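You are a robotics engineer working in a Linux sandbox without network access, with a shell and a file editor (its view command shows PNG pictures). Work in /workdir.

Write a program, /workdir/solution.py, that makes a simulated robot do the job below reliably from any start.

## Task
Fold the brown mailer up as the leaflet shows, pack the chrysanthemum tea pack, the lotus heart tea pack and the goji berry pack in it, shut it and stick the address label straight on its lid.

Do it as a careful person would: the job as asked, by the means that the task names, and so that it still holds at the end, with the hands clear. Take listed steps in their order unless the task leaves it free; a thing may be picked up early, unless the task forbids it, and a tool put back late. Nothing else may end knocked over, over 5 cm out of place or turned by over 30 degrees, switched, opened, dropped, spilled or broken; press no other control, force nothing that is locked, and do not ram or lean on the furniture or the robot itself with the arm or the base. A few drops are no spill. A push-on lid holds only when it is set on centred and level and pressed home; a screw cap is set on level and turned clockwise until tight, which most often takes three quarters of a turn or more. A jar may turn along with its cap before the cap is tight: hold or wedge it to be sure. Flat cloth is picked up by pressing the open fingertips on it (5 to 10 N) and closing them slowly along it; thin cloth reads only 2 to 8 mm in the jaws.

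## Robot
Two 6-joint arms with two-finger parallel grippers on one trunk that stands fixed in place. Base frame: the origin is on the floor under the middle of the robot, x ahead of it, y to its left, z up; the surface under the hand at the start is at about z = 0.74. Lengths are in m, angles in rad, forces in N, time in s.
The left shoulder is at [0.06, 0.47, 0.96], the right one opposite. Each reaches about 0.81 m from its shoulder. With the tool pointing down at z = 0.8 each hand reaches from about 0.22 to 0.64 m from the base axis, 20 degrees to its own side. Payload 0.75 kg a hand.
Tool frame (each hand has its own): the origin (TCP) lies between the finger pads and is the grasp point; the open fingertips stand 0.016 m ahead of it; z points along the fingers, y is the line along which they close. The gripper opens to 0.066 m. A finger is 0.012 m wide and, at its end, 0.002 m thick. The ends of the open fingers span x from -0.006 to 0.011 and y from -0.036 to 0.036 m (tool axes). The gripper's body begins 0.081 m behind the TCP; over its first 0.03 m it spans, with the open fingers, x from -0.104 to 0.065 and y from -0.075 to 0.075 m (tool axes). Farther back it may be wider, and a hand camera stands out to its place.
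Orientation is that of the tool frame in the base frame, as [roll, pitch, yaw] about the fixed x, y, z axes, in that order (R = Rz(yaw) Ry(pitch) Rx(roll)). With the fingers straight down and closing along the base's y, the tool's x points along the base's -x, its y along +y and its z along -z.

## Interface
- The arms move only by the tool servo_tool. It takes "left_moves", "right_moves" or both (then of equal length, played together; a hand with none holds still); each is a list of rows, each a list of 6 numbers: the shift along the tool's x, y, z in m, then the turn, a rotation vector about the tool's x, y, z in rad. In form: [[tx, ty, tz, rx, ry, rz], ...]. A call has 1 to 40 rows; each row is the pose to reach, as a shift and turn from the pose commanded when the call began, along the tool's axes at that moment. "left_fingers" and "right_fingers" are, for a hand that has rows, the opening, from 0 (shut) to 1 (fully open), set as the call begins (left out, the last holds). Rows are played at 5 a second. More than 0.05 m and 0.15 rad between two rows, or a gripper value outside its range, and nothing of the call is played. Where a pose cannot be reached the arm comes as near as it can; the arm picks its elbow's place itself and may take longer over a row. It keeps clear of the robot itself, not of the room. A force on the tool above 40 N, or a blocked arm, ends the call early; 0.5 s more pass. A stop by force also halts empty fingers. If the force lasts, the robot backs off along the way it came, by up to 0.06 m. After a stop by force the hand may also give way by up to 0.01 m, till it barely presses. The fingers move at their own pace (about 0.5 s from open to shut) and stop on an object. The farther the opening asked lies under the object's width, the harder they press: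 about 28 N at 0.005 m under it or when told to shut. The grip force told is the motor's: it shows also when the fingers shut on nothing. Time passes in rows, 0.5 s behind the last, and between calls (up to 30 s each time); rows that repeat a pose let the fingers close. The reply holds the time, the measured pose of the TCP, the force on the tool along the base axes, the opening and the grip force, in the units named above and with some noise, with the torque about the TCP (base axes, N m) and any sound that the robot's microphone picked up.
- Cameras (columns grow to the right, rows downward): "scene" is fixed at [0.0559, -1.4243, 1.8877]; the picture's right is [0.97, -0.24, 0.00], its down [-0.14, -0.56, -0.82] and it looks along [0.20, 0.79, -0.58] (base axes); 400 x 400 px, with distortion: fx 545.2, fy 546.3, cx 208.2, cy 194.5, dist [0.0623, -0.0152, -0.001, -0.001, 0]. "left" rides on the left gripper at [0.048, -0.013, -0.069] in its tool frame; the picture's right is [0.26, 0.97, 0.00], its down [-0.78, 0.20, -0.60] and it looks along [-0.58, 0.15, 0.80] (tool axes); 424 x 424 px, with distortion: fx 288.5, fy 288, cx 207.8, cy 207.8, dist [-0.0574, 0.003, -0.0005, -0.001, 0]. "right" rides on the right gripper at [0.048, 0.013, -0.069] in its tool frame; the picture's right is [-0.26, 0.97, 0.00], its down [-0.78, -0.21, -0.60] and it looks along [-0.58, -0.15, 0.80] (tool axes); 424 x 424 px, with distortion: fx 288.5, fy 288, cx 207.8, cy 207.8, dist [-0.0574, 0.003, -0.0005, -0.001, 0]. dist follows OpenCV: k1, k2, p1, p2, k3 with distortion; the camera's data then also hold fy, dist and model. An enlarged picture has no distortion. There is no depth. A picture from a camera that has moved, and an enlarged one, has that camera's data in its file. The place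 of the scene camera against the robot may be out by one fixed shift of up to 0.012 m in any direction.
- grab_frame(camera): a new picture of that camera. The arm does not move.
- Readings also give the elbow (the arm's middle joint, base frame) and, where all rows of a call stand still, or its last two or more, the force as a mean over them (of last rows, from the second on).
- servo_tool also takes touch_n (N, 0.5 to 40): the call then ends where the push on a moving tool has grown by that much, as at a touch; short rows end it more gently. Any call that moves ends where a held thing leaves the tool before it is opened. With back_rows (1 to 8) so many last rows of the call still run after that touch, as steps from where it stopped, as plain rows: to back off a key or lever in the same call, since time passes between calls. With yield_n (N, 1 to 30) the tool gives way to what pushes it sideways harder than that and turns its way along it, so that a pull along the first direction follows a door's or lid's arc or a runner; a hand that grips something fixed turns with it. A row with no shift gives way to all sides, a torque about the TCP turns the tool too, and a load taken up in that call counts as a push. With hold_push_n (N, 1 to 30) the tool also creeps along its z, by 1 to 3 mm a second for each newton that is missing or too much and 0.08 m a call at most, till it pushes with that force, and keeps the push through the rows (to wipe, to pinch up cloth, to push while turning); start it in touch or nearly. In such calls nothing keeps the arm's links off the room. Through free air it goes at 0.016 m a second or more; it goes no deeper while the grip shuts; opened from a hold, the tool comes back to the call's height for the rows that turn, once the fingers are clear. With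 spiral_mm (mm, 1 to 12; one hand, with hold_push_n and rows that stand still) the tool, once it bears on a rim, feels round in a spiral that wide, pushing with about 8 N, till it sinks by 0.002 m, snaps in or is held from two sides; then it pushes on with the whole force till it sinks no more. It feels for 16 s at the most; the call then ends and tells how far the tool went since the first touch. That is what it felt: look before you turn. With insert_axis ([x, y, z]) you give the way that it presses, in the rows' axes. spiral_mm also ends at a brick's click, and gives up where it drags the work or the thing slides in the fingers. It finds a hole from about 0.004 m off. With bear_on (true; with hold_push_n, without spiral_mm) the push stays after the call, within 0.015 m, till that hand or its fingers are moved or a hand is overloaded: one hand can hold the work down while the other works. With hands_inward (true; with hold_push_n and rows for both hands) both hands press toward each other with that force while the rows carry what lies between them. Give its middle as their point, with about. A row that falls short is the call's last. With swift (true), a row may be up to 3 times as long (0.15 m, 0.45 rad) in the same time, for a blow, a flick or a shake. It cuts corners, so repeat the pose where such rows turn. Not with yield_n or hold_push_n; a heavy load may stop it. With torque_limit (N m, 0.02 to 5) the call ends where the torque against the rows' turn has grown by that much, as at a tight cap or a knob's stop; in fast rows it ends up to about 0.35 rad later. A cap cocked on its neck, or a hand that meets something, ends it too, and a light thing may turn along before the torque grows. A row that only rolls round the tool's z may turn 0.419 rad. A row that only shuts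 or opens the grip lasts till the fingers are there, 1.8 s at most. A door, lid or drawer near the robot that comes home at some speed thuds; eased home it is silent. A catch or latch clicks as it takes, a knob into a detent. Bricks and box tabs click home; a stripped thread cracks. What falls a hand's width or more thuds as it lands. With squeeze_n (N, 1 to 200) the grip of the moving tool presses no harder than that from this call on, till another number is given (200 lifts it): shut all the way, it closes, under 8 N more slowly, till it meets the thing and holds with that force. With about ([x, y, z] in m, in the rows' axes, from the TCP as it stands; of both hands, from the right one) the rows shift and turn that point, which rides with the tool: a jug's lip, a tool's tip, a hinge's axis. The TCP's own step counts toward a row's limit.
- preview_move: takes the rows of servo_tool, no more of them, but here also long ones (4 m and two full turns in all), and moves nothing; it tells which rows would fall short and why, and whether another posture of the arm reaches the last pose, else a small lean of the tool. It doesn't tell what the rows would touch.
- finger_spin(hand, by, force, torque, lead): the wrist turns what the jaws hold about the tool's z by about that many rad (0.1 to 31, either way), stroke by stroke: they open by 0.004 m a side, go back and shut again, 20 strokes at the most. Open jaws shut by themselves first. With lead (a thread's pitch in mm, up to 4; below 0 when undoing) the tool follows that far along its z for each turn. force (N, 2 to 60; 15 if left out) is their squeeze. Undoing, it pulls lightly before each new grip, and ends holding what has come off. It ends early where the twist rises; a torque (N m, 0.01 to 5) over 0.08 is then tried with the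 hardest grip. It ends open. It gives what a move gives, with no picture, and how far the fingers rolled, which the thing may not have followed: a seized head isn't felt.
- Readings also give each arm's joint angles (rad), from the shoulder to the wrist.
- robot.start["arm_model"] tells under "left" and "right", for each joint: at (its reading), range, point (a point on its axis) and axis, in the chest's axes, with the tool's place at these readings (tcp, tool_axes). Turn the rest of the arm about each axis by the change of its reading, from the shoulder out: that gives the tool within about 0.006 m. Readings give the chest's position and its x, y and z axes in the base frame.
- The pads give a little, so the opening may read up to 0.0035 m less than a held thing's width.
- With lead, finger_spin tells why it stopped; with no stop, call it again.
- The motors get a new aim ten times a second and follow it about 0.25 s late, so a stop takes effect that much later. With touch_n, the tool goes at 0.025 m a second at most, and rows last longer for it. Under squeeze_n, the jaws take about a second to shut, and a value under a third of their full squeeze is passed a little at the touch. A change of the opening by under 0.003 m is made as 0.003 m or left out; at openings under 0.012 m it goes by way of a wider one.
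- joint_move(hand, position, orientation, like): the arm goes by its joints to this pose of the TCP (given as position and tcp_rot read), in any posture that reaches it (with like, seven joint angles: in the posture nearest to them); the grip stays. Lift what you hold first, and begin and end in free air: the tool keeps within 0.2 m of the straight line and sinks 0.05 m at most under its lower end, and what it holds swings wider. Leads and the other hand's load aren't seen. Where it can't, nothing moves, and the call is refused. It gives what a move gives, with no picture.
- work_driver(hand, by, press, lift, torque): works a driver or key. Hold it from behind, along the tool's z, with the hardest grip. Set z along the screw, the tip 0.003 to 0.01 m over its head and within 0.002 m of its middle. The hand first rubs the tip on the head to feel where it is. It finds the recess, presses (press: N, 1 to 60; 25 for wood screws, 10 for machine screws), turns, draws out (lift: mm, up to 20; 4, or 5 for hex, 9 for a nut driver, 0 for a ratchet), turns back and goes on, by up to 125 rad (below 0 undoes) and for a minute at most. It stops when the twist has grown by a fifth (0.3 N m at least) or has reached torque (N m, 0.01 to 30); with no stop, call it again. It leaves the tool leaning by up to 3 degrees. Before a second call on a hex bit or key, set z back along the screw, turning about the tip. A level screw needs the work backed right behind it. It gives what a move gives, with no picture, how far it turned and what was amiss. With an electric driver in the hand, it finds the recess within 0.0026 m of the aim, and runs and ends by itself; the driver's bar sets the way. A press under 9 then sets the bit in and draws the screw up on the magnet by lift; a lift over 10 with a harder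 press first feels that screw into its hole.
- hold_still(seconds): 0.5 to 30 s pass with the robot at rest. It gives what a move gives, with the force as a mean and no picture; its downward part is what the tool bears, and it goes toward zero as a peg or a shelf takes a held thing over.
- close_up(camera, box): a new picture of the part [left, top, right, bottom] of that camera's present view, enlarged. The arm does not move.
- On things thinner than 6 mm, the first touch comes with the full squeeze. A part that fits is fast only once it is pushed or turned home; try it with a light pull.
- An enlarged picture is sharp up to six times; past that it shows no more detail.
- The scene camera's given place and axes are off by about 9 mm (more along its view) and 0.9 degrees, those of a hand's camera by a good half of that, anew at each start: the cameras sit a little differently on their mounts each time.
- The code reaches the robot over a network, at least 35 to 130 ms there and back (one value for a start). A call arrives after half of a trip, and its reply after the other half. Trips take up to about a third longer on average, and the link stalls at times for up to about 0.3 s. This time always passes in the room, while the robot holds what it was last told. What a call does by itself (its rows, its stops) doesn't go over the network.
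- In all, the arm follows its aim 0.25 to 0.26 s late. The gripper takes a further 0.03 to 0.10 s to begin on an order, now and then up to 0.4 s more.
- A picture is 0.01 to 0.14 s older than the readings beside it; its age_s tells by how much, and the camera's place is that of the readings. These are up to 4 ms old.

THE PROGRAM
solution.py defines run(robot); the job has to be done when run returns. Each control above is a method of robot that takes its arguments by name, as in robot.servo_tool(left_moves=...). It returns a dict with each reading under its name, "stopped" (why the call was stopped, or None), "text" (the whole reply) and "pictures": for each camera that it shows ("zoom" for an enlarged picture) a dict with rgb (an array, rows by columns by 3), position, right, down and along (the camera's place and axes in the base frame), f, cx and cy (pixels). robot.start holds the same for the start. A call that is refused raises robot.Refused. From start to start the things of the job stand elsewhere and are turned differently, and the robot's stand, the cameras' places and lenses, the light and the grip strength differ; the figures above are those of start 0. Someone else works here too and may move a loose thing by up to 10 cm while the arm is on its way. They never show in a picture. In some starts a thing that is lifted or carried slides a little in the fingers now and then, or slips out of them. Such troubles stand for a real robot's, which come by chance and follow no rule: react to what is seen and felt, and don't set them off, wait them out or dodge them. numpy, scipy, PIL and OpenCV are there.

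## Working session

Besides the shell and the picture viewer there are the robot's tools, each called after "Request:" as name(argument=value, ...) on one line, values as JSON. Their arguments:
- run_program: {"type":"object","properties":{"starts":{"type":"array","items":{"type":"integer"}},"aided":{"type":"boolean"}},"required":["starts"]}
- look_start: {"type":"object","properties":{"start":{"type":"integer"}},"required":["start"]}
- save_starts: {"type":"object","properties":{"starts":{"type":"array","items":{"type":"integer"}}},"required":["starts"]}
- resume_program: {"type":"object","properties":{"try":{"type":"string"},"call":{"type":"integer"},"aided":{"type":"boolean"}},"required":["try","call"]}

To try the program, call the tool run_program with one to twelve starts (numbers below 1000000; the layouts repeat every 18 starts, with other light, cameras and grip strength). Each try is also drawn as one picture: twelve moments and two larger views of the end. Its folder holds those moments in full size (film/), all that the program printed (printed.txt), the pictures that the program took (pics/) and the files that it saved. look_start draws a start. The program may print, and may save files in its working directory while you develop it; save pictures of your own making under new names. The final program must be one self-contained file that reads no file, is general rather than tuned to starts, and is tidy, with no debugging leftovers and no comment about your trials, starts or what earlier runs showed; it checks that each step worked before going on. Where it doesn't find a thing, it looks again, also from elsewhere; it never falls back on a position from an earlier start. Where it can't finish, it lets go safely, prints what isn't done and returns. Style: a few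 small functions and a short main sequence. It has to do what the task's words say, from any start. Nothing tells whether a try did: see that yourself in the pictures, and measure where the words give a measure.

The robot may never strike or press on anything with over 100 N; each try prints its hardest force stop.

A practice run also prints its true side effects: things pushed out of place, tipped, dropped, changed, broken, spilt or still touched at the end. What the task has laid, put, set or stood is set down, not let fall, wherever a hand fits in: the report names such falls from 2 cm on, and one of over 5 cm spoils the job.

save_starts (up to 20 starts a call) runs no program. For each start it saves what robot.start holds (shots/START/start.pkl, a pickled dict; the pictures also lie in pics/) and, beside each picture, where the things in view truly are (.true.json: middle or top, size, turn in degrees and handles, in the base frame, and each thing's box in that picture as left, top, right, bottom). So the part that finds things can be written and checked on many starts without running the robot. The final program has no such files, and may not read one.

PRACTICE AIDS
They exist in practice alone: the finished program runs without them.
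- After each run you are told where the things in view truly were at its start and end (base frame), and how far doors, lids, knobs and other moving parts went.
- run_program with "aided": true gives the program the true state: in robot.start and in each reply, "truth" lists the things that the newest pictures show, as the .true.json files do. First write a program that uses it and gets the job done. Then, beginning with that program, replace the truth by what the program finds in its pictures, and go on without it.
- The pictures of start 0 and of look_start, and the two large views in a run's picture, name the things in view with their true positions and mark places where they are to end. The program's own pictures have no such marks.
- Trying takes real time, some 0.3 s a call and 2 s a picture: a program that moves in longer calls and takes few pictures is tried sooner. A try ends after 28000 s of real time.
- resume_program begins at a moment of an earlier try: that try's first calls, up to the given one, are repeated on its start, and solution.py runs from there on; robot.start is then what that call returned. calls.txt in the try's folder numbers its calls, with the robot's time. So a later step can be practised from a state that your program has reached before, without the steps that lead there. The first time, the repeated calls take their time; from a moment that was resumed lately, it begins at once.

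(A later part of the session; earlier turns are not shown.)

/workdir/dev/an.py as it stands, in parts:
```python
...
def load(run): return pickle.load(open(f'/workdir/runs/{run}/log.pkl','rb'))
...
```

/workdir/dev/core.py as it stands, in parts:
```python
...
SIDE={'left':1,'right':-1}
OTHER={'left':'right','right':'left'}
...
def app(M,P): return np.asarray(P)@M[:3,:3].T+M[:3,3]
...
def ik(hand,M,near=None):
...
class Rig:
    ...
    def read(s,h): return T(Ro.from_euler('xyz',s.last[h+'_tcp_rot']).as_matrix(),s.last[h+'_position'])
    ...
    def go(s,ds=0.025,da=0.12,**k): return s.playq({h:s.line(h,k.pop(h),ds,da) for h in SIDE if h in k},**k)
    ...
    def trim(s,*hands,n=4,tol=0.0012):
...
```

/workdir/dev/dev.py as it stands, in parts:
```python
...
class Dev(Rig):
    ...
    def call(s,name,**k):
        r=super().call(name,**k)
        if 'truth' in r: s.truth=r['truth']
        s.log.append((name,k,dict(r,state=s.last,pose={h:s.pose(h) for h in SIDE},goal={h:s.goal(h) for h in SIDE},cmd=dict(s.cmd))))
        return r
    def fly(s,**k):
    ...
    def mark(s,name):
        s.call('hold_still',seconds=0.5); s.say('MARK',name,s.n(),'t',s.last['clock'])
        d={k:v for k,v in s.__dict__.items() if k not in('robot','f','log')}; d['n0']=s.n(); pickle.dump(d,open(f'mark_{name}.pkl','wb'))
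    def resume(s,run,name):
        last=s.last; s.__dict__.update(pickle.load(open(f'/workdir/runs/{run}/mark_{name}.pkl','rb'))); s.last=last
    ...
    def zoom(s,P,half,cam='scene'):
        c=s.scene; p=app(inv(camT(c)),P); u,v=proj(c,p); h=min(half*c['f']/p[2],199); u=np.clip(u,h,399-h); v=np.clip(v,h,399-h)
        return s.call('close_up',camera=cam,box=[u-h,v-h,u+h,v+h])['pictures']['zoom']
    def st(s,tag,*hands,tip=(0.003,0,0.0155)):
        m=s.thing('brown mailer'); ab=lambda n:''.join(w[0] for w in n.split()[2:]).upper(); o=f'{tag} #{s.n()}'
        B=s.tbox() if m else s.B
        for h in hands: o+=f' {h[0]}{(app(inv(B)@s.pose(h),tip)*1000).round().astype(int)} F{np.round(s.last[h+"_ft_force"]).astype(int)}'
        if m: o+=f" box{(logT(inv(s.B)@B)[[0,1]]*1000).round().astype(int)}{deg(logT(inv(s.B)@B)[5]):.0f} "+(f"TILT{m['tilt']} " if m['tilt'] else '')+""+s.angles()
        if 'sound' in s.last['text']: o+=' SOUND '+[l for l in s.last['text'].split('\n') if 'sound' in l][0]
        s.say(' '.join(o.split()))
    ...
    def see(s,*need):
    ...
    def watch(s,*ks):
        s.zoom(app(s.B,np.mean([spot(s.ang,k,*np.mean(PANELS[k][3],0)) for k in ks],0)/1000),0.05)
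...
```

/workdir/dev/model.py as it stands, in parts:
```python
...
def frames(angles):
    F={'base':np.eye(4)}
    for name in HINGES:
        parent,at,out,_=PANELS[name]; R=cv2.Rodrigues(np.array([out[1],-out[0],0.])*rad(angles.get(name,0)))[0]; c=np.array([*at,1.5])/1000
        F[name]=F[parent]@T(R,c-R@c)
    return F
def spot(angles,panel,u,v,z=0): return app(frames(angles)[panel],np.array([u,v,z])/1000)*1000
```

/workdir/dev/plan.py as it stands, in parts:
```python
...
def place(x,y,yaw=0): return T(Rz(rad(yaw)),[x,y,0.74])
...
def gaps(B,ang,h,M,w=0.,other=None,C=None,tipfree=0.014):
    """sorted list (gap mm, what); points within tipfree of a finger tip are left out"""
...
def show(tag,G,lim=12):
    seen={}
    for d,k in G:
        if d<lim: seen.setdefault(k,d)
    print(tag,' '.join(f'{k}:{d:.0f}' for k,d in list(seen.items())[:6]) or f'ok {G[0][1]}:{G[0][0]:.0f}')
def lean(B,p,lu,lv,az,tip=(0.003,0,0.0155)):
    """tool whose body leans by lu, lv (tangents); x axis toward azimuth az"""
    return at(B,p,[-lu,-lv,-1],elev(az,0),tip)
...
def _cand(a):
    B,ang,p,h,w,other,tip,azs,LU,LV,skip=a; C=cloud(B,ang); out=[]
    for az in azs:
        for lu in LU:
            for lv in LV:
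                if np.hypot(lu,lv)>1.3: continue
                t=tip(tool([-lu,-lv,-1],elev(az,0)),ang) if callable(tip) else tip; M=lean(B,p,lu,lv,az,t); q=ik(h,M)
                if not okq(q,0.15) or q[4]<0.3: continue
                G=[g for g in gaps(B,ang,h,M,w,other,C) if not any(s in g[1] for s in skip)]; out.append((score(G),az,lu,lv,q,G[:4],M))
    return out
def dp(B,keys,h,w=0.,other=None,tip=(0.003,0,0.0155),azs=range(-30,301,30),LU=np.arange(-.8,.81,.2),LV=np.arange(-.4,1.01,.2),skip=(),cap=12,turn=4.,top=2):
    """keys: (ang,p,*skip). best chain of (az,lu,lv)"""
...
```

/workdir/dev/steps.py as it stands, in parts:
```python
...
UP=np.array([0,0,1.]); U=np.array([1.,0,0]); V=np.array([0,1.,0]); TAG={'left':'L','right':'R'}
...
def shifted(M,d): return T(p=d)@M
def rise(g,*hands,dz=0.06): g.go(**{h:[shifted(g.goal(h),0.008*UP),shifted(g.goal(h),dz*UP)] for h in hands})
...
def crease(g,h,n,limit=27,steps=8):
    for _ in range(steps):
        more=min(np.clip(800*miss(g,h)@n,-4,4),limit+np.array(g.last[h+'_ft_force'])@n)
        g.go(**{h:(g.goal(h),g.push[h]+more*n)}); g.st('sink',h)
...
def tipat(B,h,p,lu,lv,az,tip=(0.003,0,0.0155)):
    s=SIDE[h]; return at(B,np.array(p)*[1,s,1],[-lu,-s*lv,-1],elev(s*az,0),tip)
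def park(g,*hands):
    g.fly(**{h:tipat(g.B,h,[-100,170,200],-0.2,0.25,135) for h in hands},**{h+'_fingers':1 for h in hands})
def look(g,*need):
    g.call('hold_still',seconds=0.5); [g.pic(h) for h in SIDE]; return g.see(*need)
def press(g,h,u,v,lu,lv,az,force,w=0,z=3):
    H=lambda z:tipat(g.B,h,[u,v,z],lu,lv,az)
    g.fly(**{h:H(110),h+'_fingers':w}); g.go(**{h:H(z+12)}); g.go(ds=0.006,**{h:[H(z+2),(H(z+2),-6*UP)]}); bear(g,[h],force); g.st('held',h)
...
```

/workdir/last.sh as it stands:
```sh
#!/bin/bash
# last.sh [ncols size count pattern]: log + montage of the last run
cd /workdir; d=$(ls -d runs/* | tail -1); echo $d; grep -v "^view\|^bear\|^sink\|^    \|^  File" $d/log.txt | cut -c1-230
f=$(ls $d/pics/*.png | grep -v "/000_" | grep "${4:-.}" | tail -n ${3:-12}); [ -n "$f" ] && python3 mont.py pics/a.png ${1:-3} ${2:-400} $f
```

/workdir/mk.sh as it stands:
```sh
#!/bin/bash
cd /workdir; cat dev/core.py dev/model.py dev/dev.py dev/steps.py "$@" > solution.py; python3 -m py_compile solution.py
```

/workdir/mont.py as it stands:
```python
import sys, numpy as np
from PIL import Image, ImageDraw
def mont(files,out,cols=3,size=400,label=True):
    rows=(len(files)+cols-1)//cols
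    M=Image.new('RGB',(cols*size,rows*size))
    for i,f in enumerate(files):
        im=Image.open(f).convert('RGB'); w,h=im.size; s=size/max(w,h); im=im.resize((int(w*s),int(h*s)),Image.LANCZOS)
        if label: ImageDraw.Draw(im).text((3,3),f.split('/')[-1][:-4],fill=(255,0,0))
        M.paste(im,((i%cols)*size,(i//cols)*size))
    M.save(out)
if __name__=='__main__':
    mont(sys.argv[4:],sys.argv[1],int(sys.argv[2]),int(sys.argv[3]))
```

```bash
cd /workdir; cat >> dev/steps.py <<'E'
def back_ear(g,h,top=150):
    e='bear'+TAG[h]; press(g,OTHER[h],0,190,0,0.45,-90,20,1); B=g.see('back',e); a=g.ang['back']
    key=lambda phi,rho,r,lu=-0.9,z=-3:tipat(B,h,spot({'back':a,'bearL':phi},'bearL',59+r,95+rho,z),lu,0.3,120)
    g.fly(**{h:[shifted(key(-20,70,130,-1.1),[-0.09,0,0])],h+'_fingers':0}); g.go(**{h:[key(-15,72,50,-1.1)]}); g.trim(h); g.go(**{h:[key(-15,72,40,-1.1),key(-18,48,40,-1.1)]}); g.watch(e); g.st('ready',h)
    for k in [(0,46,40),(30,46,40),(60,44,42),(90,42,44),(120,42,44),(top,42,44)]: g.go(ds=0.01,**{h:key(*k)}); g.st(f'{k[0]}',h)
    g.zoom(app(B,[0,SIDE[h]*0.08,0.05]),0.1); g.call('hold_still',seconds=4); g.watch(e); g.st('held',h)
    g.go(**{h:[key(120,42,48),key(95,44,55),key(80,50,90),shifted(key(80,50,130),[-0.04,0,0])]}); g.see(e,'back'); g.st('free')
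E
cat > dev/e.py <<'E'
def main(g):
    g.resume('034_start3','back'); g.see('back','lid'); g.st('start'); back_ear(g,'left'); g.mark('bearL')
E
./mk.sh dev/e.py
```

```text
(no output)
```

Request:
resume_program(try="034_start3", call=172, aided=true)

```text
start 3: the program ran to its end; ended at 243 s after 32 calls; force stops 0; side effects: tp box right inner is still touched; tp label is still touched; picture: runs/035_start3/film.png
truly, at the start (base frame, m): brown mailer middle [0.328, -0.001, 0.741], turned -94.0 degrees; chrysanthemum tea pack middle [0.521, 0.203, 0.756], turned -4.0 degrees; brown mailer inside top [0.332, -0.001, 0.743], turned -94.0 degrees; lotus heart tea pack middle [0.532, 0.29, 0.756], turned -11.0 degrees; goji berry pack middle [0.543, 0.378, 0.756], turned -5.0 degrees; address label middle [0.382, -0.39, 0.815], turned -79.0 degrees; brown mailer left inner wall middle [0.34, 0.201, 0.742], turned to -0.0 degrees (shut 90.0, open 0.0); brown mailer left wall top middle [0.338, 0.165, 0.742], turned to -0.0 degrees (shut 90.0, open 0.0); brown mailer left outer wall middle [0.336, 0.13, 0.741], turned to 0.0 degrees (shut 90.0, open 0.0); brown mailer right front ear middle [0.23, -0.117, 0.741], turned to -0.0 degrees (shut 90.0, open 0.0); brown mailer right outer wall middle [0.32, -0.132, 0.741], turned to 0.0 degrees (shut 90.0, open 0.0); brown mailer front wall middle [0.237, 0.005, 0.741], turned to 0.0 degrees (shut 90.0, open 0.0); brown mailer right wall top middle [0.318, -0.168, 0.741], turned to -0.0 degrees (shut 90.0, open 0.0); brown mailer left back ear middle [0.425, 0.114, 0.741], turned to 0.0 degrees (shut 90.0, open 0.0); brown mailer left front ear middle [0.245, 0.125, 0.741], turned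 to -0.0 degrees (shut 90.0, open 0.0); brown mailer right inner wall middle [0.316, -0.203, 0.741], turned to -0.0 degrees (shut 90.0, open 0.0)
truly, at the end (base frame, m): brown mailer middle [0.322, -0.033, 0.742], turned -92.0 degrees; chrysanthemum tea pack middle [0.521, 0.203, 0.756], turned -4.0 degrees; brown mailer inside top [0.326, -0.033, 0.743], turned -92.0 degrees; lotus heart tea pack middle [0.532, 0.29, 0.756], turned -11.0 degrees; goji berry pack middle [0.543, 0.378, 0.756], turned -5.0 degrees; address label middle [0.382, -0.39, 0.814], turned -79.0 degrees; brown mailer right inner wall middle [0.316, -0.235, 0.741], turned to 0.3 degrees (shut 90.0, open 0.0); brown mailer right wall top middle [0.317, -0.2, 0.741], turned to -0.3 degrees (shut 90.0, open 0.0); brown mailer right outer wall middle [0.318, -0.164, 0.742], turned to 0.0 degrees (shut 90.0, open 0.0); brown mailer right back ear middle [0.391, -0.157, 0.77], turned to -1.0 degrees (shut 90.0, open 0.0); brown mailer left back ear middle [0.374, 0.064, 0.781], turned to 80.9 degrees (shut 90.0, open 0.0); brown mailer left lid wing middle [0.437, 0.074, 0.853], turned to 0.0 degrees (shut 90.0, open 0.0); brown mailer left front ear middle [0.257, 0.089, 0.772], turned to -18.6 degrees (shut 90.0, open 0.0); brown mailer left outer wall middle [0.326, 0.098, 0.742], turned to 0.0 degrees (shut 90.0, open 0.0); brown mailer left wall top middle [0.327, 0.133, 0.742], turned to -0.2 degrees (shut 90.0, open 0.0); brown mailer front wall middle [0.262, -0.032, 0.774], turned to 86.9 degrees (shut 90.0, open 0.0)
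truly, parts that move: brown mailer left inner wall turns from 90 (shut) to 0 (open) degrees: -0 at the start, -0 to 0.4 on the way, 0.1 at the end; brown mailer left wall top turns from 90 (shut) to 0 (open) degrees: -0 at the start, -0.3 to -0 on the way, -0.2 at the end; brown mailer left outer wall turns from 90 (shut) to 0 (open) degrees: 0 at the start, -0.2 to 0 on the way, 0 at the end; brown mailer right front ear turns from 90 (shut) to 0 (open) degrees: -0 at the start, -18.6 to -0 on the way, -18.6 at the end; brown mailer right outer wall turns from 90 (shut) to 0 (open) degrees: 0 at the start, 0 to 0.1 on the way, 0 at the end; brown mailer front wall turns from 90 (shut) to 0 (open) degrees: 0 at the start, 0 to 87.2 on the way, 86.9 at the end; brown mailer right wall top turns from 90 (shut) to 0 (open) degrees: -0 at the start, -0.3 to -0 on the way, -0.3 at the end; brown mailer left back ear turns from 90 (shut) to 0 (open) degrees: 0 at the start, -10.1 to 140.9 on the way, 80.9 at the end
```

```bash
cd /workdir; ./last.sh 4 400 4
```

```text
runs/035_start3
start #173 box[0 0]0 back=79 fearL=-19 fearR=-19 front=86
held #178 r[ 2 -189 5] F[ 2 0 18] box[0 0]0 back=78 fearL=-19 fearR=-19 front=87
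unseen {'bearL'}
ready #192 l[ 95 155 36] F[ 1 18 9] box[0 0]0 back=70 bearL=-3
0 #193 l[ 78 152 39] F[3 7 2] box[0 0]0 back=77 bearL=9 fearL=-19 front=86 lid=2
30 #194 l[ 48 140 45] F[ 3 -1 -2] box[0 0]0 back=83 bearL=41 fearL=-19 front=86
60 #195 l[ 33 120 50] F[ 0 3 -2] box[0 0]0 back=84 bearL=67 fearL=-19 front=86
90 #196 l[ 27 100 50] F[-2 6 1] box[0 0]0 back=85 bearL=94 fearL=-19 front=86
120 #197 l[28 78 49] F[-2 6 3] box[0 0]0 back=70 bearL=118 fearL=-19 front=86
150 #198 l[40 60 46] F[-2 6 2] box[0 0]0 back=65 bearL=140 front=87
held #201 l[41 59 46] F[-2 4 2] box[0 0]0 back=65 bearL=141 front=87
free #203 box[0 0]0 back=65 bearL=81 fearL=-19 front=87
MARK bearL 204 t 243.3
```

```bash
cd /workdir
python3 - <<'E'
s=open('dev/steps.py').read()
a=s.index('def back_ear')
s=s[:a]+'''def leave(g,*hands): rise(g,*hands,dz=0.1); park(g,*hands)
def back_ear(g,h,top=155):
    e='bear'+TAG[h]; B=g.see('back',e); a=g.ang['back']
    key=lambda phi,rho,r,lu=-0.8,lv=0.15:tipat(B,h,spot({'back':a,'bearL':phi},'bearL',59+r,95+rho,-3),lu,lv,210)
    g.fly(**{h:shifted(key(0,46,130,-0.9),[-0.07,0,0]),h+'_fingers':0}); g.go(**{h:[key(10,46,75,-0.9),key(-18,46,66,-0.9)]}); g.trim(h); g.watch(e); g.st('ready',h)
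    for k in [(-10,46,42,-0.9),(30,46,40),(60,44,38),(90,42,34),(120,42,28),(top,42,26)]: g.go(ds=0.01,**{h:key(*k)}); g.st(f'{k[0]}',h)
    crease(g,h,(B@frames({'back':a,e:top})[e])[:3,2],steps=6); g.watch(e); g.st('held',h)
    g.go(**{h:[key(120,42,40),key(95,44,55),key(80,50,90),shifted(key(80,50,130),[-0.04,0,0])]}); g.see(e,'back'); g.st('free'); park(g,h)
def front_ear(g,h,top=155):
    e='fear'+TAG[h]; B=g.see('front',e); a=g.ang['front']; f0=min(0,g.ang[e])
    key=lambda phi,rho,r,z=-5:tipat(B,h,spot({'front':a,'fearL':phi},'fearL',-59-r,95+rho,z),-0.05,0.1,-90)
    g.fly(**{h:key(f0,44,130,-18),h+'_fingers':0}); g.go(**{h:[key(f0,44,36,-18)]}); g.watch(e); g.st('ready',h)
    for k in [(0,44,36),(30,44,38),(60,44,38),(90,42,38),(120,42,38),(top,42,38)]: g.go(ds=0.01,**{h:key(*k)}); g.st(f'{k[0]}',h)
    crease(g,h,(B@frames({'front':a,e:top})[e])[:3,2],steps=6); g.watch(e); g.st('held',h)
    g.go(**{h:[key(120,42,44),key(95,44,55),key(80,50,90),key(80,50,130)]}); g.see(e,'front'); g.st('free'); park(g,h)
'''
open('dev/steps.py','w').write(s)
E
cat > dev/e.py <<'E'
def main(g):
    g.resume('034_start3','back'); g.see('back','lid'); g.st('start')
    for h in SIDE:
        press(g,OTHER[h],0,165,0,0.15,-90,18,1); back_ear(g,h); front_ear(g,h); leave(g,OTHER[h]); look(g); g.mark('ears'+TAG[h])
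E
./mk.sh dev/e.py
```

```text
(no output)
```

Request:
resume_program(try="034_start3", call=172, aided=true)

```text
start 3: the program ran to its end; ended at 234 s after 23 calls; force stops 1, the hardest at 41 N; side effects: tp box right inner is still touched; tp box left back ear is still touched; picture: runs/036_start3/film.png
truly, at the start (base frame, m): brown mailer middle [0.328, -0.001, 0.741], turned -94.0 degrees; chrysanthemum tea pack middle [0.521, 0.203, 0.756], turned -4.0 degrees; brown mailer inside top [0.332, -0.001, 0.743], turned -94.0 degrees; lotus heart tea pack middle [0.532, 0.29, 0.756], turned -11.0 degrees; goji berry pack middle [0.543, 0.378, 0.756], turned -5.0 degrees; address label middle [0.382, -0.39, 0.815], turned -79.0 degrees; brown mailer left inner wall middle [0.34, 0.201, 0.742], turned to -0.0 degrees (shut 90.0, open 0.0); brown mailer left wall top middle [0.338, 0.165, 0.742], turned to -0.0 degrees (shut 90.0, open 0.0); brown mailer left outer wall middle [0.336, 0.13, 0.741], turned to 0.0 degrees (shut 90.0, open 0.0); brown mailer right front ear middle [0.23, -0.117, 0.741], turned to -0.0 degrees (shut 90.0, open 0.0); brown mailer right outer wall middle [0.32, -0.132, 0.741], turned to 0.0 degrees (shut 90.0, open 0.0); brown mailer front wall middle [0.237, 0.005, 0.741], turned to 0.0 degrees (shut 90.0, open 0.0); brown mailer right wall top middle [0.318, -0.168, 0.741], turned to -0.0 degrees (shut 90.0, open 0.0); brown mailer left back ear middle [0.425, 0.114, 0.741], turned to 0.0 degrees (shut 90.0, open 0.0); brown mailer left front ear middle [0.245, 0.125, 0.741], turned to -0.0 degrees (shut 90.0, open 0.0); brown mailer right inner wall middle [0.316, -0.203, 0.741], turned to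 -0.0 degrees (shut 90.0, open 0.0)
truly, at the end (base frame, m): brown mailer middle [0.323, -0.039, 0.742], turned -92.0 degrees; chrysanthemum tea pack middle [0.521, 0.203, 0.756], turned -4.0 degrees; brown mailer inside top [0.327, -0.039, 0.743], turned -92.0 degrees; lotus heart tea pack middle [0.532, 0.29, 0.756], turned -11.0 degrees; goji berry pack middle [0.543, 0.378, 0.756], turned -5.0 degrees; address label middle [0.382, -0.39, 0.815], turned -79.0 degrees; brown mailer right wall top middle [0.318, -0.206, 0.742], turned to -0.2 degrees (shut 90.0, open 0.0); brown mailer right inner wall middle [0.316, -0.241, 0.742], turned to 0.3 degrees (shut 90.0, open 0.0); brown mailer left back ear middle [0.374, 0.079, 0.772], turned to 20.5 degrees (shut 90.0, open 0.0); brown mailer right outer wall middle [0.319, -0.17, 0.742], turned to 0.0 degrees (shut 90.0, open 0.0); brown mailer left lid wing middle [0.374, 0.07, 0.864], turned to -0.8 degrees (shut 90.0, open 0.0); brown mailer right back ear middle [0.375, -0.162, 0.773], turned to -1.0 degrees (shut 90.0, open 0.0); brown mailer left outer wall middle [0.327, 0.092, 0.742], turned to -0.0 degrees (shut 90.0, open 0.0); brown mailer left wall top middle [0.329, 0.128, 0.742], turned to 0.8 degrees (shut 90.0, open 0.0); brown mailer right front ear middle [0.25, -0.157, 0.772], turned to -18.6 degrees (shut 90.0, open 0.0); brown mailer left inner wall middle [0.33, 0.163, 0.742], turned to 0.1 degrees (shut 90.0, open 0.0)
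truly, parts that move: brown mailer left inner wall turns from 90 (shut) to 0 (open) degrees: -0 at the start, -0 to 0.1 on the way, 0.1 at the end; brown mailer left wall top turns from 90 (shut) to 0 (open) degrees: -0 at the start, -0.2 to 0.8 on the way, 0.8 at the end; brown mailer left outer wall turns from 90 (shut) to 0 (open) degrees: 0 at the start, -0.6 to 1.3 on the way, -0 at the end; brown mailer right front ear turns from 90 (shut) to 0 (open) degrees: -0 at the start, -18.6 to -0 on the way, -18.6 at the end; brown mailer right outer wall turns from 90 (shut) to 0 (open) degrees: 0 at the start, -4.9 to 0.2 on the way, 0 at the end; brown mailer front wall turns from 90 (shut) to 0 (open) degrees: 0 at the start, 0 to 87 on the way, 87 at the end; brown mailer right wall top turns from 90 (shut) to 0 (open) degrees: -0 at the start, -0.2 to 2 on the way, -0.2 at the end; brown mailer left back ear turns from 90 (shut) to 0 (open) degrees: 0 at the start, -2 to 20.6 on the way, 20.5 at the end
```

```bash
cd /workdir; ./last.sh 4 400 4 "left\|right"
```

```text
runs/036_start3
start #173 box[0 0]0 back=79 fearL=-19 fearR=-19 front=86
held #179 r[ -1 -166 4] F[ 2 1 16] box[0 0]0 back=78 fearL=-19 fearR=-19 front=87
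unseen {'bearL'}
ready #191 l[ 90 137 63] F[ 0 0 -3] box[0 0]0 back=77
-10 #192 l[ 86 139 51] F[ 5 1 13] box[0 0]0 TILT1 back=74 bearL=-2 innerR=2 outerR=-5 topR=2
30 #193 l[ 53 137 52] F[ 5 -3 2] box[-1 0]0 back=97 bearL=14 fearL=-19 front=86 lid=-2
60 #194 l[ 51 135 53] F[ 1 20 13] box[-1 -1]1 back=98 bearL=19 fearL=-19 front=89 lid=-3
STOP stopped in row 3 (left hand): the force on the tool passed its limit at 41 N (the readings are from after the stop); the commanded pose is now the measured one
Traceback (most recent call last):
<run_path>.Stopped: stopped in row 3 (left hand): the force on the tool passed its limit at 41 N (the readings are from after the stop); the commanded pose is now the measured one
```

```bash
cd /workdir
cat > dev/p1.py <<'E'
from plan import *
ROOM[0]=290
B=place(0.32,-0.06); h='left'
base={'back':84,'front':84,'fearL':-10,'fearR':-10}
K=[(-25,44,22),(0,44,22),(30,44,22),(60,44,22),(90,44,22)]
keys=[(dict(base,bearL=max(phi,-10)),spot(dict(base,bearL=phi),'bearL',59+r,95+rho,-3))+(('fing-bear',) if phi>10 else ()) for phi,rho,r in K]
dp(B,keys,h,top=3,turn=60,LU=np.arange(0,1.1,.15),LV=np.arange(.2,1.21,.15))
K=[(25,44,34),(60,44,34),(90,42,30),(120,42,28),(155,42,28)]
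keys=[(dict(base,bearL=max(phi,45)),spot(dict(base,bearL=phi),'bearL',59+r,95+rho,-5),'fing-bear') for phi,rho,r in K]
dp(B,keys,h,top=3,turn=60,LU=np.arange(-.9,0.1,.15),LV=np.arange(-.3,.61,.15))
E
cd dev; time python3 p1.py
```

```text
cost 39.3
   az-30 (0.6,0.8) fing-bearL:3 finger-1-packs:6 rail-wingL:7
   az-30 (0.6,0.9) fing-bearL:-4 finger-1-packs:6 rail-packs:6
   az-30 (0.3,0.8) rail-wingL:7 rail-feeder:14
   az-30 (0.3,0.8) moto-wingL:10 rail-wingL:15
   az-30 (0.3,0.9) moto-wingL:11 cam-wingL:11
cost 39.5
   az90 (0.6,0.8) finger1-packs:6 fing-bearL:6 finger-1-packs:11
   az90 (0.8,0.9) fing-bearL:0 finger1-packs:3 rail-packs:4
   az120 (0.4,0.9) rail-packs:11 rail-wingL:13
   az150 (0.3,1.1) rail-packs:12 rail-wingL:13 d405-wingL:14
   az180 (0.1,1.1) d405-wingL:9 rail-wingL:12 moto-wingL:14
cost 45.6
   az240 (0.6,0.3) fing-bearL:8 finger1-packs:11 finger-1-packs:12
   az240 (0.8,0.3) fing-bearL:1 finger-1-packs:9 finger1-packs:11
   az240 (0.9,0.3) rail-wingL:8 cam-wingL:10 d405-packs:11 finger-1-packs:11
   az270 (0.8,0.6) rail-wingL:3 d405-feeder:5 moto-wingL:5 cam-wingL:7
   az270 (0.8,0.9) cam-wingL:2 rail-wingL:4 rail-packs:4 moto-wingL:4
cost 1.8
   az300 (-0.6,0.1) cam-wingL:14 rail-fearL:15
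   az300 (-0.6,0.1) ok rail-wingL:18
   az300 (-0.6,0.1) ok rail-wingL:22
   az300 (-0.6,0.1) ok rail-fearL:19
   az300 (-0.6,0.1) rail-front:10
cost 2.4
   az120 (-0.6,0.1) rail-wingL:10 d405-lid:15
   az120 (-0.6,0.1) ok rail-wingL:17
   az120 (-0.6,0.1) ok cam-fearL:19
   az120 (-0.6,0.1) cam-fearL:12
   az120 (-0.6,0.1) rail-lid:10
cost 4.6
   az30 (-0.4,0.3) rail-wingL:8
   az30 (-0.4,0.3) ok d405-platform:17
   az30 (-0.4,0.3) d405-platform:11
   az30 (-0.4,0.3) d405-platform:11
   az30 (-0.4,0.3) cam-wingL:9 rail-fearL:12
real	0m8.239s
user	0m13.343s
sys	0m0.159s
```

```bash
cd /workdir; sed -i 's/if np.hypot(lu,lv)>1.3: continue/if np.hypot(lu,lv)>2.1: continue/' dev/plan.py; cat > dev/p1.py <<'E'
from plan import *
ROOM[0]=290
B=place(0.32,-0.06); h='left'
base={'back':84,'front':84,'fearL':-10,'fearR':-10}
K=[(-25,46,34),(0,46,34),(30,44,34),(60,44,34),(90,44,36),(120,44,38),(155,44,40)]
keys=[(dict(base,bearL=max(phi,-10)),spot(dict(base,bearL=phi),'bearL',59+r,95+rho,-3))+(('fing-bear',) if phi>-10 else ()) for phi,rho,r in K]
dp(B,keys,h,top=4,turn=25,LU=np.arange(-.6,.7,.15),LV=np.arange(.6,1.81,.2),azs=range(-30,301,15),cap=10)
E
cd dev; time python3 p1.py
```

```text
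cost 9.9
   az-30 (0.5,1.0) fing-bearL:3 rail-wingL:12 finger-1-packs:12
   az-30 (0.5,1.0) rail-feeder:6 d405-feeder:9 rail-wingL:12 finger-1-packs:15
   az-30 (0.3,1.0) rail-feeder:9 rail-wingL:12 d405-feeder:12
   az-30 (0.3,1.2) d405-feeder:13
   az-30 (0.3,1.4) rail-packs:15
   az-30 (0.3,1.8) cam-wingL:10 rail-packs:11 rail-innerL:12 moto-wingL:14
   az-30 (0.0,1.8) cam-wingL:7 rail-wingL:7 moto-wingL:7 rail-packs:8
cost 11.3
   az90 (0.3,1.2) fing-bearL:4 finger1-packs:11 finger-1-packs:13
   az105 (0.2,1.2) motor-feeder:10 finger1-packs:14
   az120 (0.0,1.2) motor-feeder:11 rail-feeder:15
   az135 (0.0,1.4) motor-feeder:10
   az165 (-0.1,1.6) ok rail-innerL:17
   az180 (-0.3,1.8) d405-wingL:11 rail-innerL:14
   az210 (-0.6,1.8) d405-wingL:8 rail-wingL:9
cost 11.4
   az0 (0.3,1.2) fing-bearL:3 rail-feeder:7 rail-packs:8
   az0 (0.0,1.0) rail-feeder:7 rail-wingL:10
   az0 (0.0,1.0) rail-wingL:8 rail-feeder:12
   az0 (0.0,1.0) ok rail-wingL:21
   az15 (0.0,1.2) ok rail-wingL:18
   az15 (-0.1,1.2) ok cam-wingL:16
   az30 (-0.3,1.2) rail-wingL:6 cam-wingL:8 moto-wingL:11
cost 15.6
   az180 (0.2,1.2) fing-bearL:4 rail-feeder:9 rail-packs:10
   az180 (0.0,1.0) rail-feeder:7 rail-wingL:10 finger1-packs:14
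   az180 (0.0,1.2) rail-feeder:9 rail-wingL:15
   az195 (0.0,1.4) rail-wingL:11 motor-feeder:14
   az195 (-0.1,1.4) ok rail-wingL:18
   az210 (-0.3,1.6) rail-wingL:12
   az210 (-0.4,1.6) d405-wingL:2 rail-wingL:5 moto-wingL:12
real	0m12.538s
user	0m21.404s
sys	0m0.240s
```

View /workdir/pics/lay0.png

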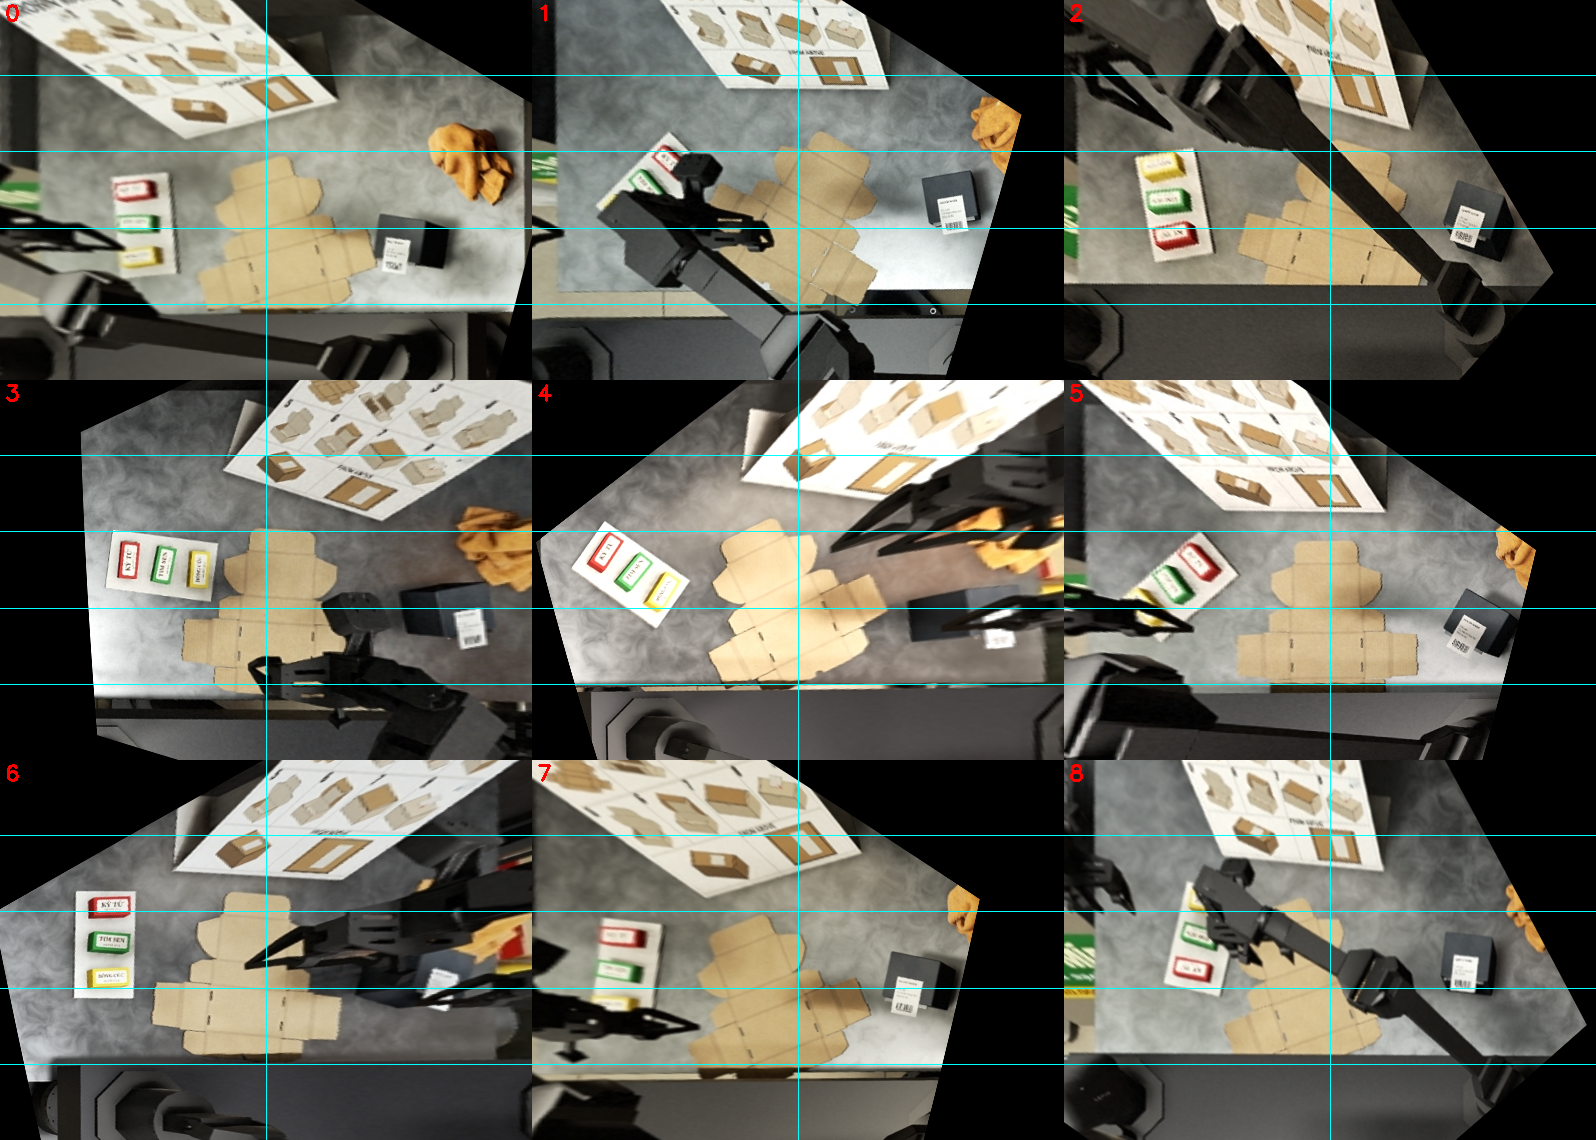

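```bash
cd /workdir; python3 - <<'E'
import json,glob,numpy as np
for n in range(18):
    T={}
    for f in glob.glob(f'shots/{n}/pics/*.true.json'):
        d=json.load(open(f))
        for t in (d if isinstance(d,list) else d.get('things',d)): T[t['name']]=t
    o=f'{n:2d}'
    for k in ['brown mailer','address label','tea board','chrysanthemum tea pack','lotus heart tea pack','goji berry pack']:
        t=T.get(k); o+=f"  {k[:4]}({t['centre'][0]*1000:.0f},{t['centre'][1]*1000:.0f},{t['yaw']:.0f})" if t else f'  {k[:4]}-'
    print(o,[k for k in T if 'mailer' not in k and 'pack' not in k and k not in('tea board','address label')])
E
```

```text
 0  brow(306,-49,-76)  addr(323,-410,-99)  tea (426,327,-85)  chry(338,320,-82)  lotu(426,327,-89)  goji(514,334,-83) []
 1  brow(359,17,-120)  addr(420,-420,-81)  tea -  chry(442,427,-132)  lotu(504,364,-139)  goji(566,302,-133) []
 2  brow(311,-26,-106)  addr(331,-409,-109)  tea (440,367,100)  chry(526,383,103)  lotu(440,367,96)  goji(353,352,102) []
 3  brow(328,-1,-94)  addr(382,-390,-79)  tea -  chry(521,203,-4)  lotu(532,290,-11)  goji(543,378,-5) []
 4  brow(327,10,-65)  addr(311,-344,-86)  tea -  chry(429,374,-33)  lotu(480,445,-40)  goji(532,516,-34) []
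 5  brow(277,-13,-90)  addr(308,-415,-121)  tea (457,364,-139)  chry(399,431,-136)  lotu(457,364,-143)  goji(514,297,-137) []
 6  brow(312,101,-96)  addr(339,-233,-108)  tea -  chry(397,464,-88)  lotu(485,462,-95)  goji(573,460,-89) []
 7  brow(302,36,-68)  addr(371,-346,-102)  tea -  chry(364,433,-93)  lotu(451,423,-101)  goji(538,413,-94) []
 8  brow(319,44,-71)  addr(387,-363,-96)  tea (511,332,77)  chry(597,312,80)  lotu(511,332,73)  goji(426,352,79) []
 9  brow(331,136,-119)  addr(327,-232,-67)  tea -  chry(344,609,171)  lotu(325,523,164)  goji(307,437,170) []
10  brow(288,102,-101)  addr-  tea -  chry(497,476,108)  lotu(411,454,101)  goji(326,432,107) []
11  brow(354,-93,-63)  addr(374,-466,-107)  tea -  chry(339,283,-58)  lotu(416,325,-65)  goji(493,367,-59) []
12  brow(289,11,-76)  addr(339,-479,-81)  tea (423,348,-177)  chry(418,436,-174)  lotu(423,348,179)  goji(428,260,-175) []
13  brow(325,-67,-100)  addr(309,-412,-70)  tea (469,359,-5)  chry(461,272,-2)  lotu(469,359,-9)  goji(477,447,-3) []
14  brow(298,-14,-102)  addr(322,-411,-72)  tea (463,393,-165)  chry(440,478,-162)  lotu(463,393,-169)  goji(486,308,-163) []
15  brow(275,37,-66)  addr(347,-357,-56)  tea -  chry(334,383,-85)  lotu(422,386,-92)  goji(510,389,-86) []
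16  brow(361,-53,-77)  addr(403,-399,-58)  tea (476,374,126)  chry(546,426,129)  lotu(476,374,122)  goji(405,322,128) []
17  brow(364,33,-97)  addr(414,-374,-94)  tea (492,449,-154)  chry(454,529,-151)  lotu(492,449,-158)  goji(530,370,-152) []
```

```bash
cd /workdir; cat > dev/p1.py <<'E'
from plan import *
ROOM[0]=290
B=place(0.32,-0.03); h='left'
for a in (80,88):
  base={'back':a,'front':84,'fearL':-10,'fearR':-10}
  for phi,rho,r,lu,lv,az in [(-25,46,32,.1,1.1,0),(0,46,32,.1,1.1,0),(30,44,32,.05,1.1,0),(60,44,32,0,1.1,0),(90,42,34,-.1,1.1,10),(120,42,36,-.2,1.1,15),(155,42,38,-.35,1.1,20)]:
    ang=dict(base,bearL=phi); M=lean(B,spot(ang,'bearL',59+r,95+rho,-4),lu,lv,az); show(f'{a} {phi} {ik(h,M)[3:]}',gaps(B,dict(ang,bearL=max(phi,-5)),h,M),16)
E
cd dev; time python3 p1.py
```

```text
80 -25 [1.35 0.76 2.53] fing-bearL:4 rail-wingL:8 finger-1-packs:9 rail-feeder:10 rail-packs:12
80 0 [1.4  0.75 2.47] fing-bearL:-5 rail-feeder:4 finger-1-packs:11 rail-wingL:12 rail-packs:15
80 30 [1.52 0.69 2.39] fing-bearL:-3 rail-feeder:9 rail-wingL:12
80 60 [1.65 0.63 2.32] fing-bearL:1
80 90 [1.82 0.55 2.35] fing-bearL:4
80 120 [1.98 0.47 2.33] fing-bearL:6 cam-wingL:16
80 155 [2.21 0.39 2.22] fing-bearL:2 cam-wingL:5
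88 -25 [1.35 0.76 2.53] fing-bearL:6 rail-wingL:9 rail-feeder:10 finger-1-packs:12 rail-packs:16
88 0 [1.41 0.75 2.47] fing-bearL:-5 rail-feeder:4 rail-wingL:13 finger-1-packs:14
88 30 [1.55 0.69 2.36] fing-bearL:-2 rail-wingL:8 rail-feeder:9
88 60 [1.69 0.63 2.28] fing-bearL:2 rail-wingL:15
88 90 [1.87 0.55 2.31] fing-bearL:5
88 120 [2.03 0.47 2.28] fing-bearL:5 rail-lid:16
88 155 [2.25 0.39 2.18] fing-bearL:2 cam-wingL:5 rail-lid:8 moto-wingL:12
real	0m0.637s
user	0m0.625s
sys	0m0.107s
```

```bash
cd /workdir; python3 - <<'E'
s=open('dev/steps.py').read()
a=s.index('def back_ear'); b=s.index('def front_ear')
s=s[:a]+'''def back_ear(g,h,top=155):
    e='bear'+TAG[h]; B=g.see('back',e); a=g.ang['back']; f0=min(0,g.ang.get(e,0))-25
    key=lambda phi,rho,r,lu=0.1,az=0:tipat(B,h,spot({'back':a,'bearL':phi},'bearL',59+r,95+rho,-4),lu,1.1,az); out=B[:3,:3]@[0,SIDE[h]*0.04,0.04]
    g.fly(**{h:shifted(key(f0,46,32),out+0.08*UP),h+'_fingers':0}); g.go(**{h:[shifted(key(f0,46,32),out),key(f0,46,32)]}); g.watch(e); g.st('ready',h)
    for k in [(0,44,32),(30,42,32),(60,42,32,0),(90,42,34,-.1,10),(120,42,36,-.2,15),(top,42,38,-.35,20)]: g.go(ds=0.01,**{h:key(*k)}); g.st(f'{k[0]}',h)
    crease(g,h,(B@frames({'back':a,e:top})[e])[:3,2],steps=6); g.watch(e); g.st('held',h)
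    g.go(**{h:[key(120,42,40,-.3,15),key(90,42,44,-.3,15),key(60,48,60,-.3,15),shifted(key(60,48,60,-.3,15),out+[-0.03,0,0.05])]}); g.see(e,'back'); g.st('free'); park(g,h)
'''+s[b:]
open('dev/steps.py','w').write(s)
E
./mk.sh dev/e.py
```

```text
(no output)
```

Request:
resume_program(try="034_start3", call=172, aided=true)

```text
start 3: the program ran to its end; ended at 299 s after 69 calls; force stops 1, the hardest at 40 N; side effects: tp box left inner is still touched; tp label feed is still touched; picture: runs/037_start3/film.png
truly, at the start (base frame, m): brown mailer middle [0.328, -0.001, 0.741], turned -94.0 degrees; chrysanthemum tea pack middle [0.521, 0.203, 0.756], turned -4.0 degrees; brown mailer inside top [0.332, -0.001, 0.743], turned -94.0 degrees; lotus heart tea pack middle [0.532, 0.29, 0.756], turned -11.0 degrees; goji berry pack middle [0.543, 0.378, 0.756], turned -5.0 degrees; address label middle [0.382, -0.39, 0.815], turned -79.0 degrees; brown mailer left inner wall middle [0.34, 0.201, 0.742], turned to -0.0 degrees (shut 90.0, open 0.0); brown mailer left wall top middle [0.338, 0.165, 0.742], turned to -0.0 degrees (shut 90.0, open 0.0); brown mailer left outer wall middle [0.336, 0.13, 0.741], turned to 0.0 degrees (shut 90.0, open 0.0); brown mailer right front ear middle [0.23, -0.117, 0.741], turned to -0.0 degrees (shut 90.0, open 0.0); brown mailer right outer wall middle [0.32, -0.132, 0.741], turned to 0.0 degrees (shut 90.0, open 0.0); brown mailer front wall middle [0.237, 0.005, 0.741], turned to 0.0 degrees (shut 90.0, open 0.0); brown mailer right wall top middle [0.318, -0.168, 0.741], turned to -0.0 degrees (shut 90.0, open 0.0); brown mailer left back ear middle [0.425, 0.114, 0.741], turned to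 0.0 degrees (shut 90.0, open 0.0); brown mailer left front ear middle [0.245, 0.125, 0.741], turned to -0.0 degrees (shut 90.0, open 0.0); brown mailer right inner wall middle [0.316, -0.203, 0.741], turned to -0.0 degrees (shut 90.0, open 0.0)
truly, at the end (base frame, m): brown mailer middle [0.333, -0.036, 0.742], turned -95.0 degrees; chrysanthemum tea pack middle [0.521, 0.203, 0.756], turned -4.0 degrees; brown mailer inside top [0.336, -0.036, 0.743], turned -95.0 degrees; lotus heart tea pack middle [0.532, 0.29, 0.756], turned -11.0 degrees; goji berry pack middle [0.543, 0.378, 0.756], turned -5.0 degrees; address label middle [0.382, -0.39, 0.815], turned -79.0 degrees; brown mailer left wall top middle [0.348, 0.131, 0.742], turned to -0.2 degrees (shut 90.0, open 0.0); brown mailer left inner wall middle [0.352, 0.166, 0.741], turned to 0.2 degrees (shut 90.0, open 0.0); brown mailer left outer wall middle [0.345, 0.095, 0.742], turned to 0.0 degrees (shut 90.0, open 0.0); brown mailer left front ear middle [0.284, 0.091, 0.773], turned to 0.9 degrees (shut 90.0, open 0.0); brown mailer right lid wing middle [0.434, -0.157, 0.852], turned to 1.3 degrees (shut 90.0, open 0.0); brown mailer right back ear middle [0.394, -0.163, 0.769], turned to -0.9 degrees (shut 90.0, open 0.0); brown mailer left back ear middle [0.391, 0.057, 0.781], turned to 84.6 degrees (shut 90.0, open 0.0); brown mailer right wall top middle [0.317, -0.202, 0.742], turned to -0.1 degrees (shut 90.0, open 0.0); brown mailer right inner wall middle [0.313, -0.237, 0.742], turned to 0.1 degrees (shut 90.0, open 0.0); brown mailer right outer wall middle [0.32, -0.166, 0.742], turned to 0.0 degrees (shut 90.0, open 0.0)
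truly, parts that move: brown mailer left inner wall turns from 90 (shut) to 0 (open) degrees: -0 at the start, -0 to 2.3 on the way, 0.2 at the end; brown mailer left wall top turns from 90 (shut) to 0 (open) degrees: -0 at the start, -0.3 to 3.6 on the way, -0.2 at the end; brown mailer left outer wall turns from 90 (shut) to 0 (open) degrees: 0 at the start, -8 to 0 on the way, 0 at the end; brown mailer right front ear turns from 90 (shut) to 0 (open) degrees: -0 at the start, -18.6 to -0 on the way, -18.6 at the end; brown mailer right outer wall turns from 90 (shut) to 0 (open) degrees: 0 at the start, 0 to 2 on the way, 0 at the end; brown mailer front wall turns from 90 (shut) to 0 (open) degrees: 0 at the start, 0 to 124.9 on the way, 87.3 at the end; brown mailer right wall top turns from 90 (shut) to 0 (open) degrees: -0 at the start, -0.2 to -0 on the way, -0.1 at the end; brown mailer left back ear turns from 90 (shut) to 0 (open) degrees: 0 at the start, -1 to 148.4 on the way, 84.6 at the end
```

```bash
cd /workdir; ./last.sh 4 400 4 "left\|right"
```

```text
runs/037_start3
start #173 box[0 0]0 back=79 fearL=-19 fearR=-19 front=86
held #178 r[ 0 -165 4] F[ 3 4 17] box[0 0]0 back=78 fearL=-19 fearR=-19 front=87
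unseen {'bearL'}
ready #187 l[ 86 135 22] F[-5 3 2] box[0 0]0 back=79 fearR=-19 front=87
0 #188 l[ 67 142 23] F[ 6 -3 -3] box[0 0]0 back=79 bearL=10 fearR=-19 front=87
30 #189 l[ 47 138 28] F[ 6 -2 -4] box[0 0]0 TILT1 back=83 bearL=28 fearR=-19 front=87
60 #190 l[ 30 124 31] F[ 6 -3 -4] box[0 0]0 TILT1 back=83 bearL=54 fearL=-19 fearR=-19 front=87
90 #191 l[ 22 105 34] F[ 4 -2 -4] box[0 0]0 back=82 bearL=82 fearL=-19 fearR=-19 front=86
120 #192 l[25 83 37] F[-3 4 3] box[0 0]0 back=73 bearL=111 fearL=-19 fearR=-19 front=86
155 #193 l[41 62 37] F[-3 4 3] box[0 0]0 back=65 bearL=144 fearR=-19 front=87
held #200 l[46 61 38] F[-2 3 2] box[0 0]0 back=64 bearL=148 fearR=-19 front=87
free #202 box[0 0]0 back=64 bearL=85 fearL=-19 fearR=-19 front=86
ready #207 l[-98 133 32] F[ 0 -2 2] box[0 0]0 back=63 fearL=-19 fearR=-19 front=87
0 #208 l[-73 141 31] F[-4 4 2] box[0 0]0 back=65 bearL=85 fearL=-4 fearR=-19 front=91
30 #209 l[-50 139 34] F[-4 6 2] box[0 0]0 back=64 bearL=85 fearL=16 fearR=-19 front=100
60 #210 l[-38 128 35] F[-8 8 3] box[ 3 -1]-1 TILT2 back=63 bearL=85 fearL=16 fearR=-19 front=118 innerL=2 outerL=-8 outerR=2 topL=4
90 #211 l[-39 104 36] F[-5 6 2] box[10 -1]-3 back=64 bearL=85 fearL=2 fearR=-19 front=125
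120 #212 l[-40 82 35] F[-5 6 1] box[10 -1]-3 back=64 bearL=85 fearR=-19 front=124
155 #213 l[-53 61 33] F[-3 7 1] box[10 -1]-3 back=64 bearL=85 fearR=-19 front=109
held #220 l[-51 61 34] F[-4 4 1] box[10 -1]-3 back=64 bearL=85 fearR=-19 front=110
free #222 box[0 0]-0 back=65 bearL=85 fearR=-19 front=87
MARK earsL 230 t 283.9
held #233 l[ -2 168 4] F[-3 4 19] box[ 0 -1]-0 back=64 bearL=85 fearR=-19 front=87
unseen {'bearR'}
STOP stopped in row 6 (right hand): the force on the tool passed its limit at 40 N (the readings are from after the stop); the commanded pose is now the measured one
Traceback (most recent call last):
<run_path>.Stopped: stopped in row 6 (right hand): the force on the tool passed its limit at 40 N (the readings are from after the stop); the commanded pose is now the measured one
```

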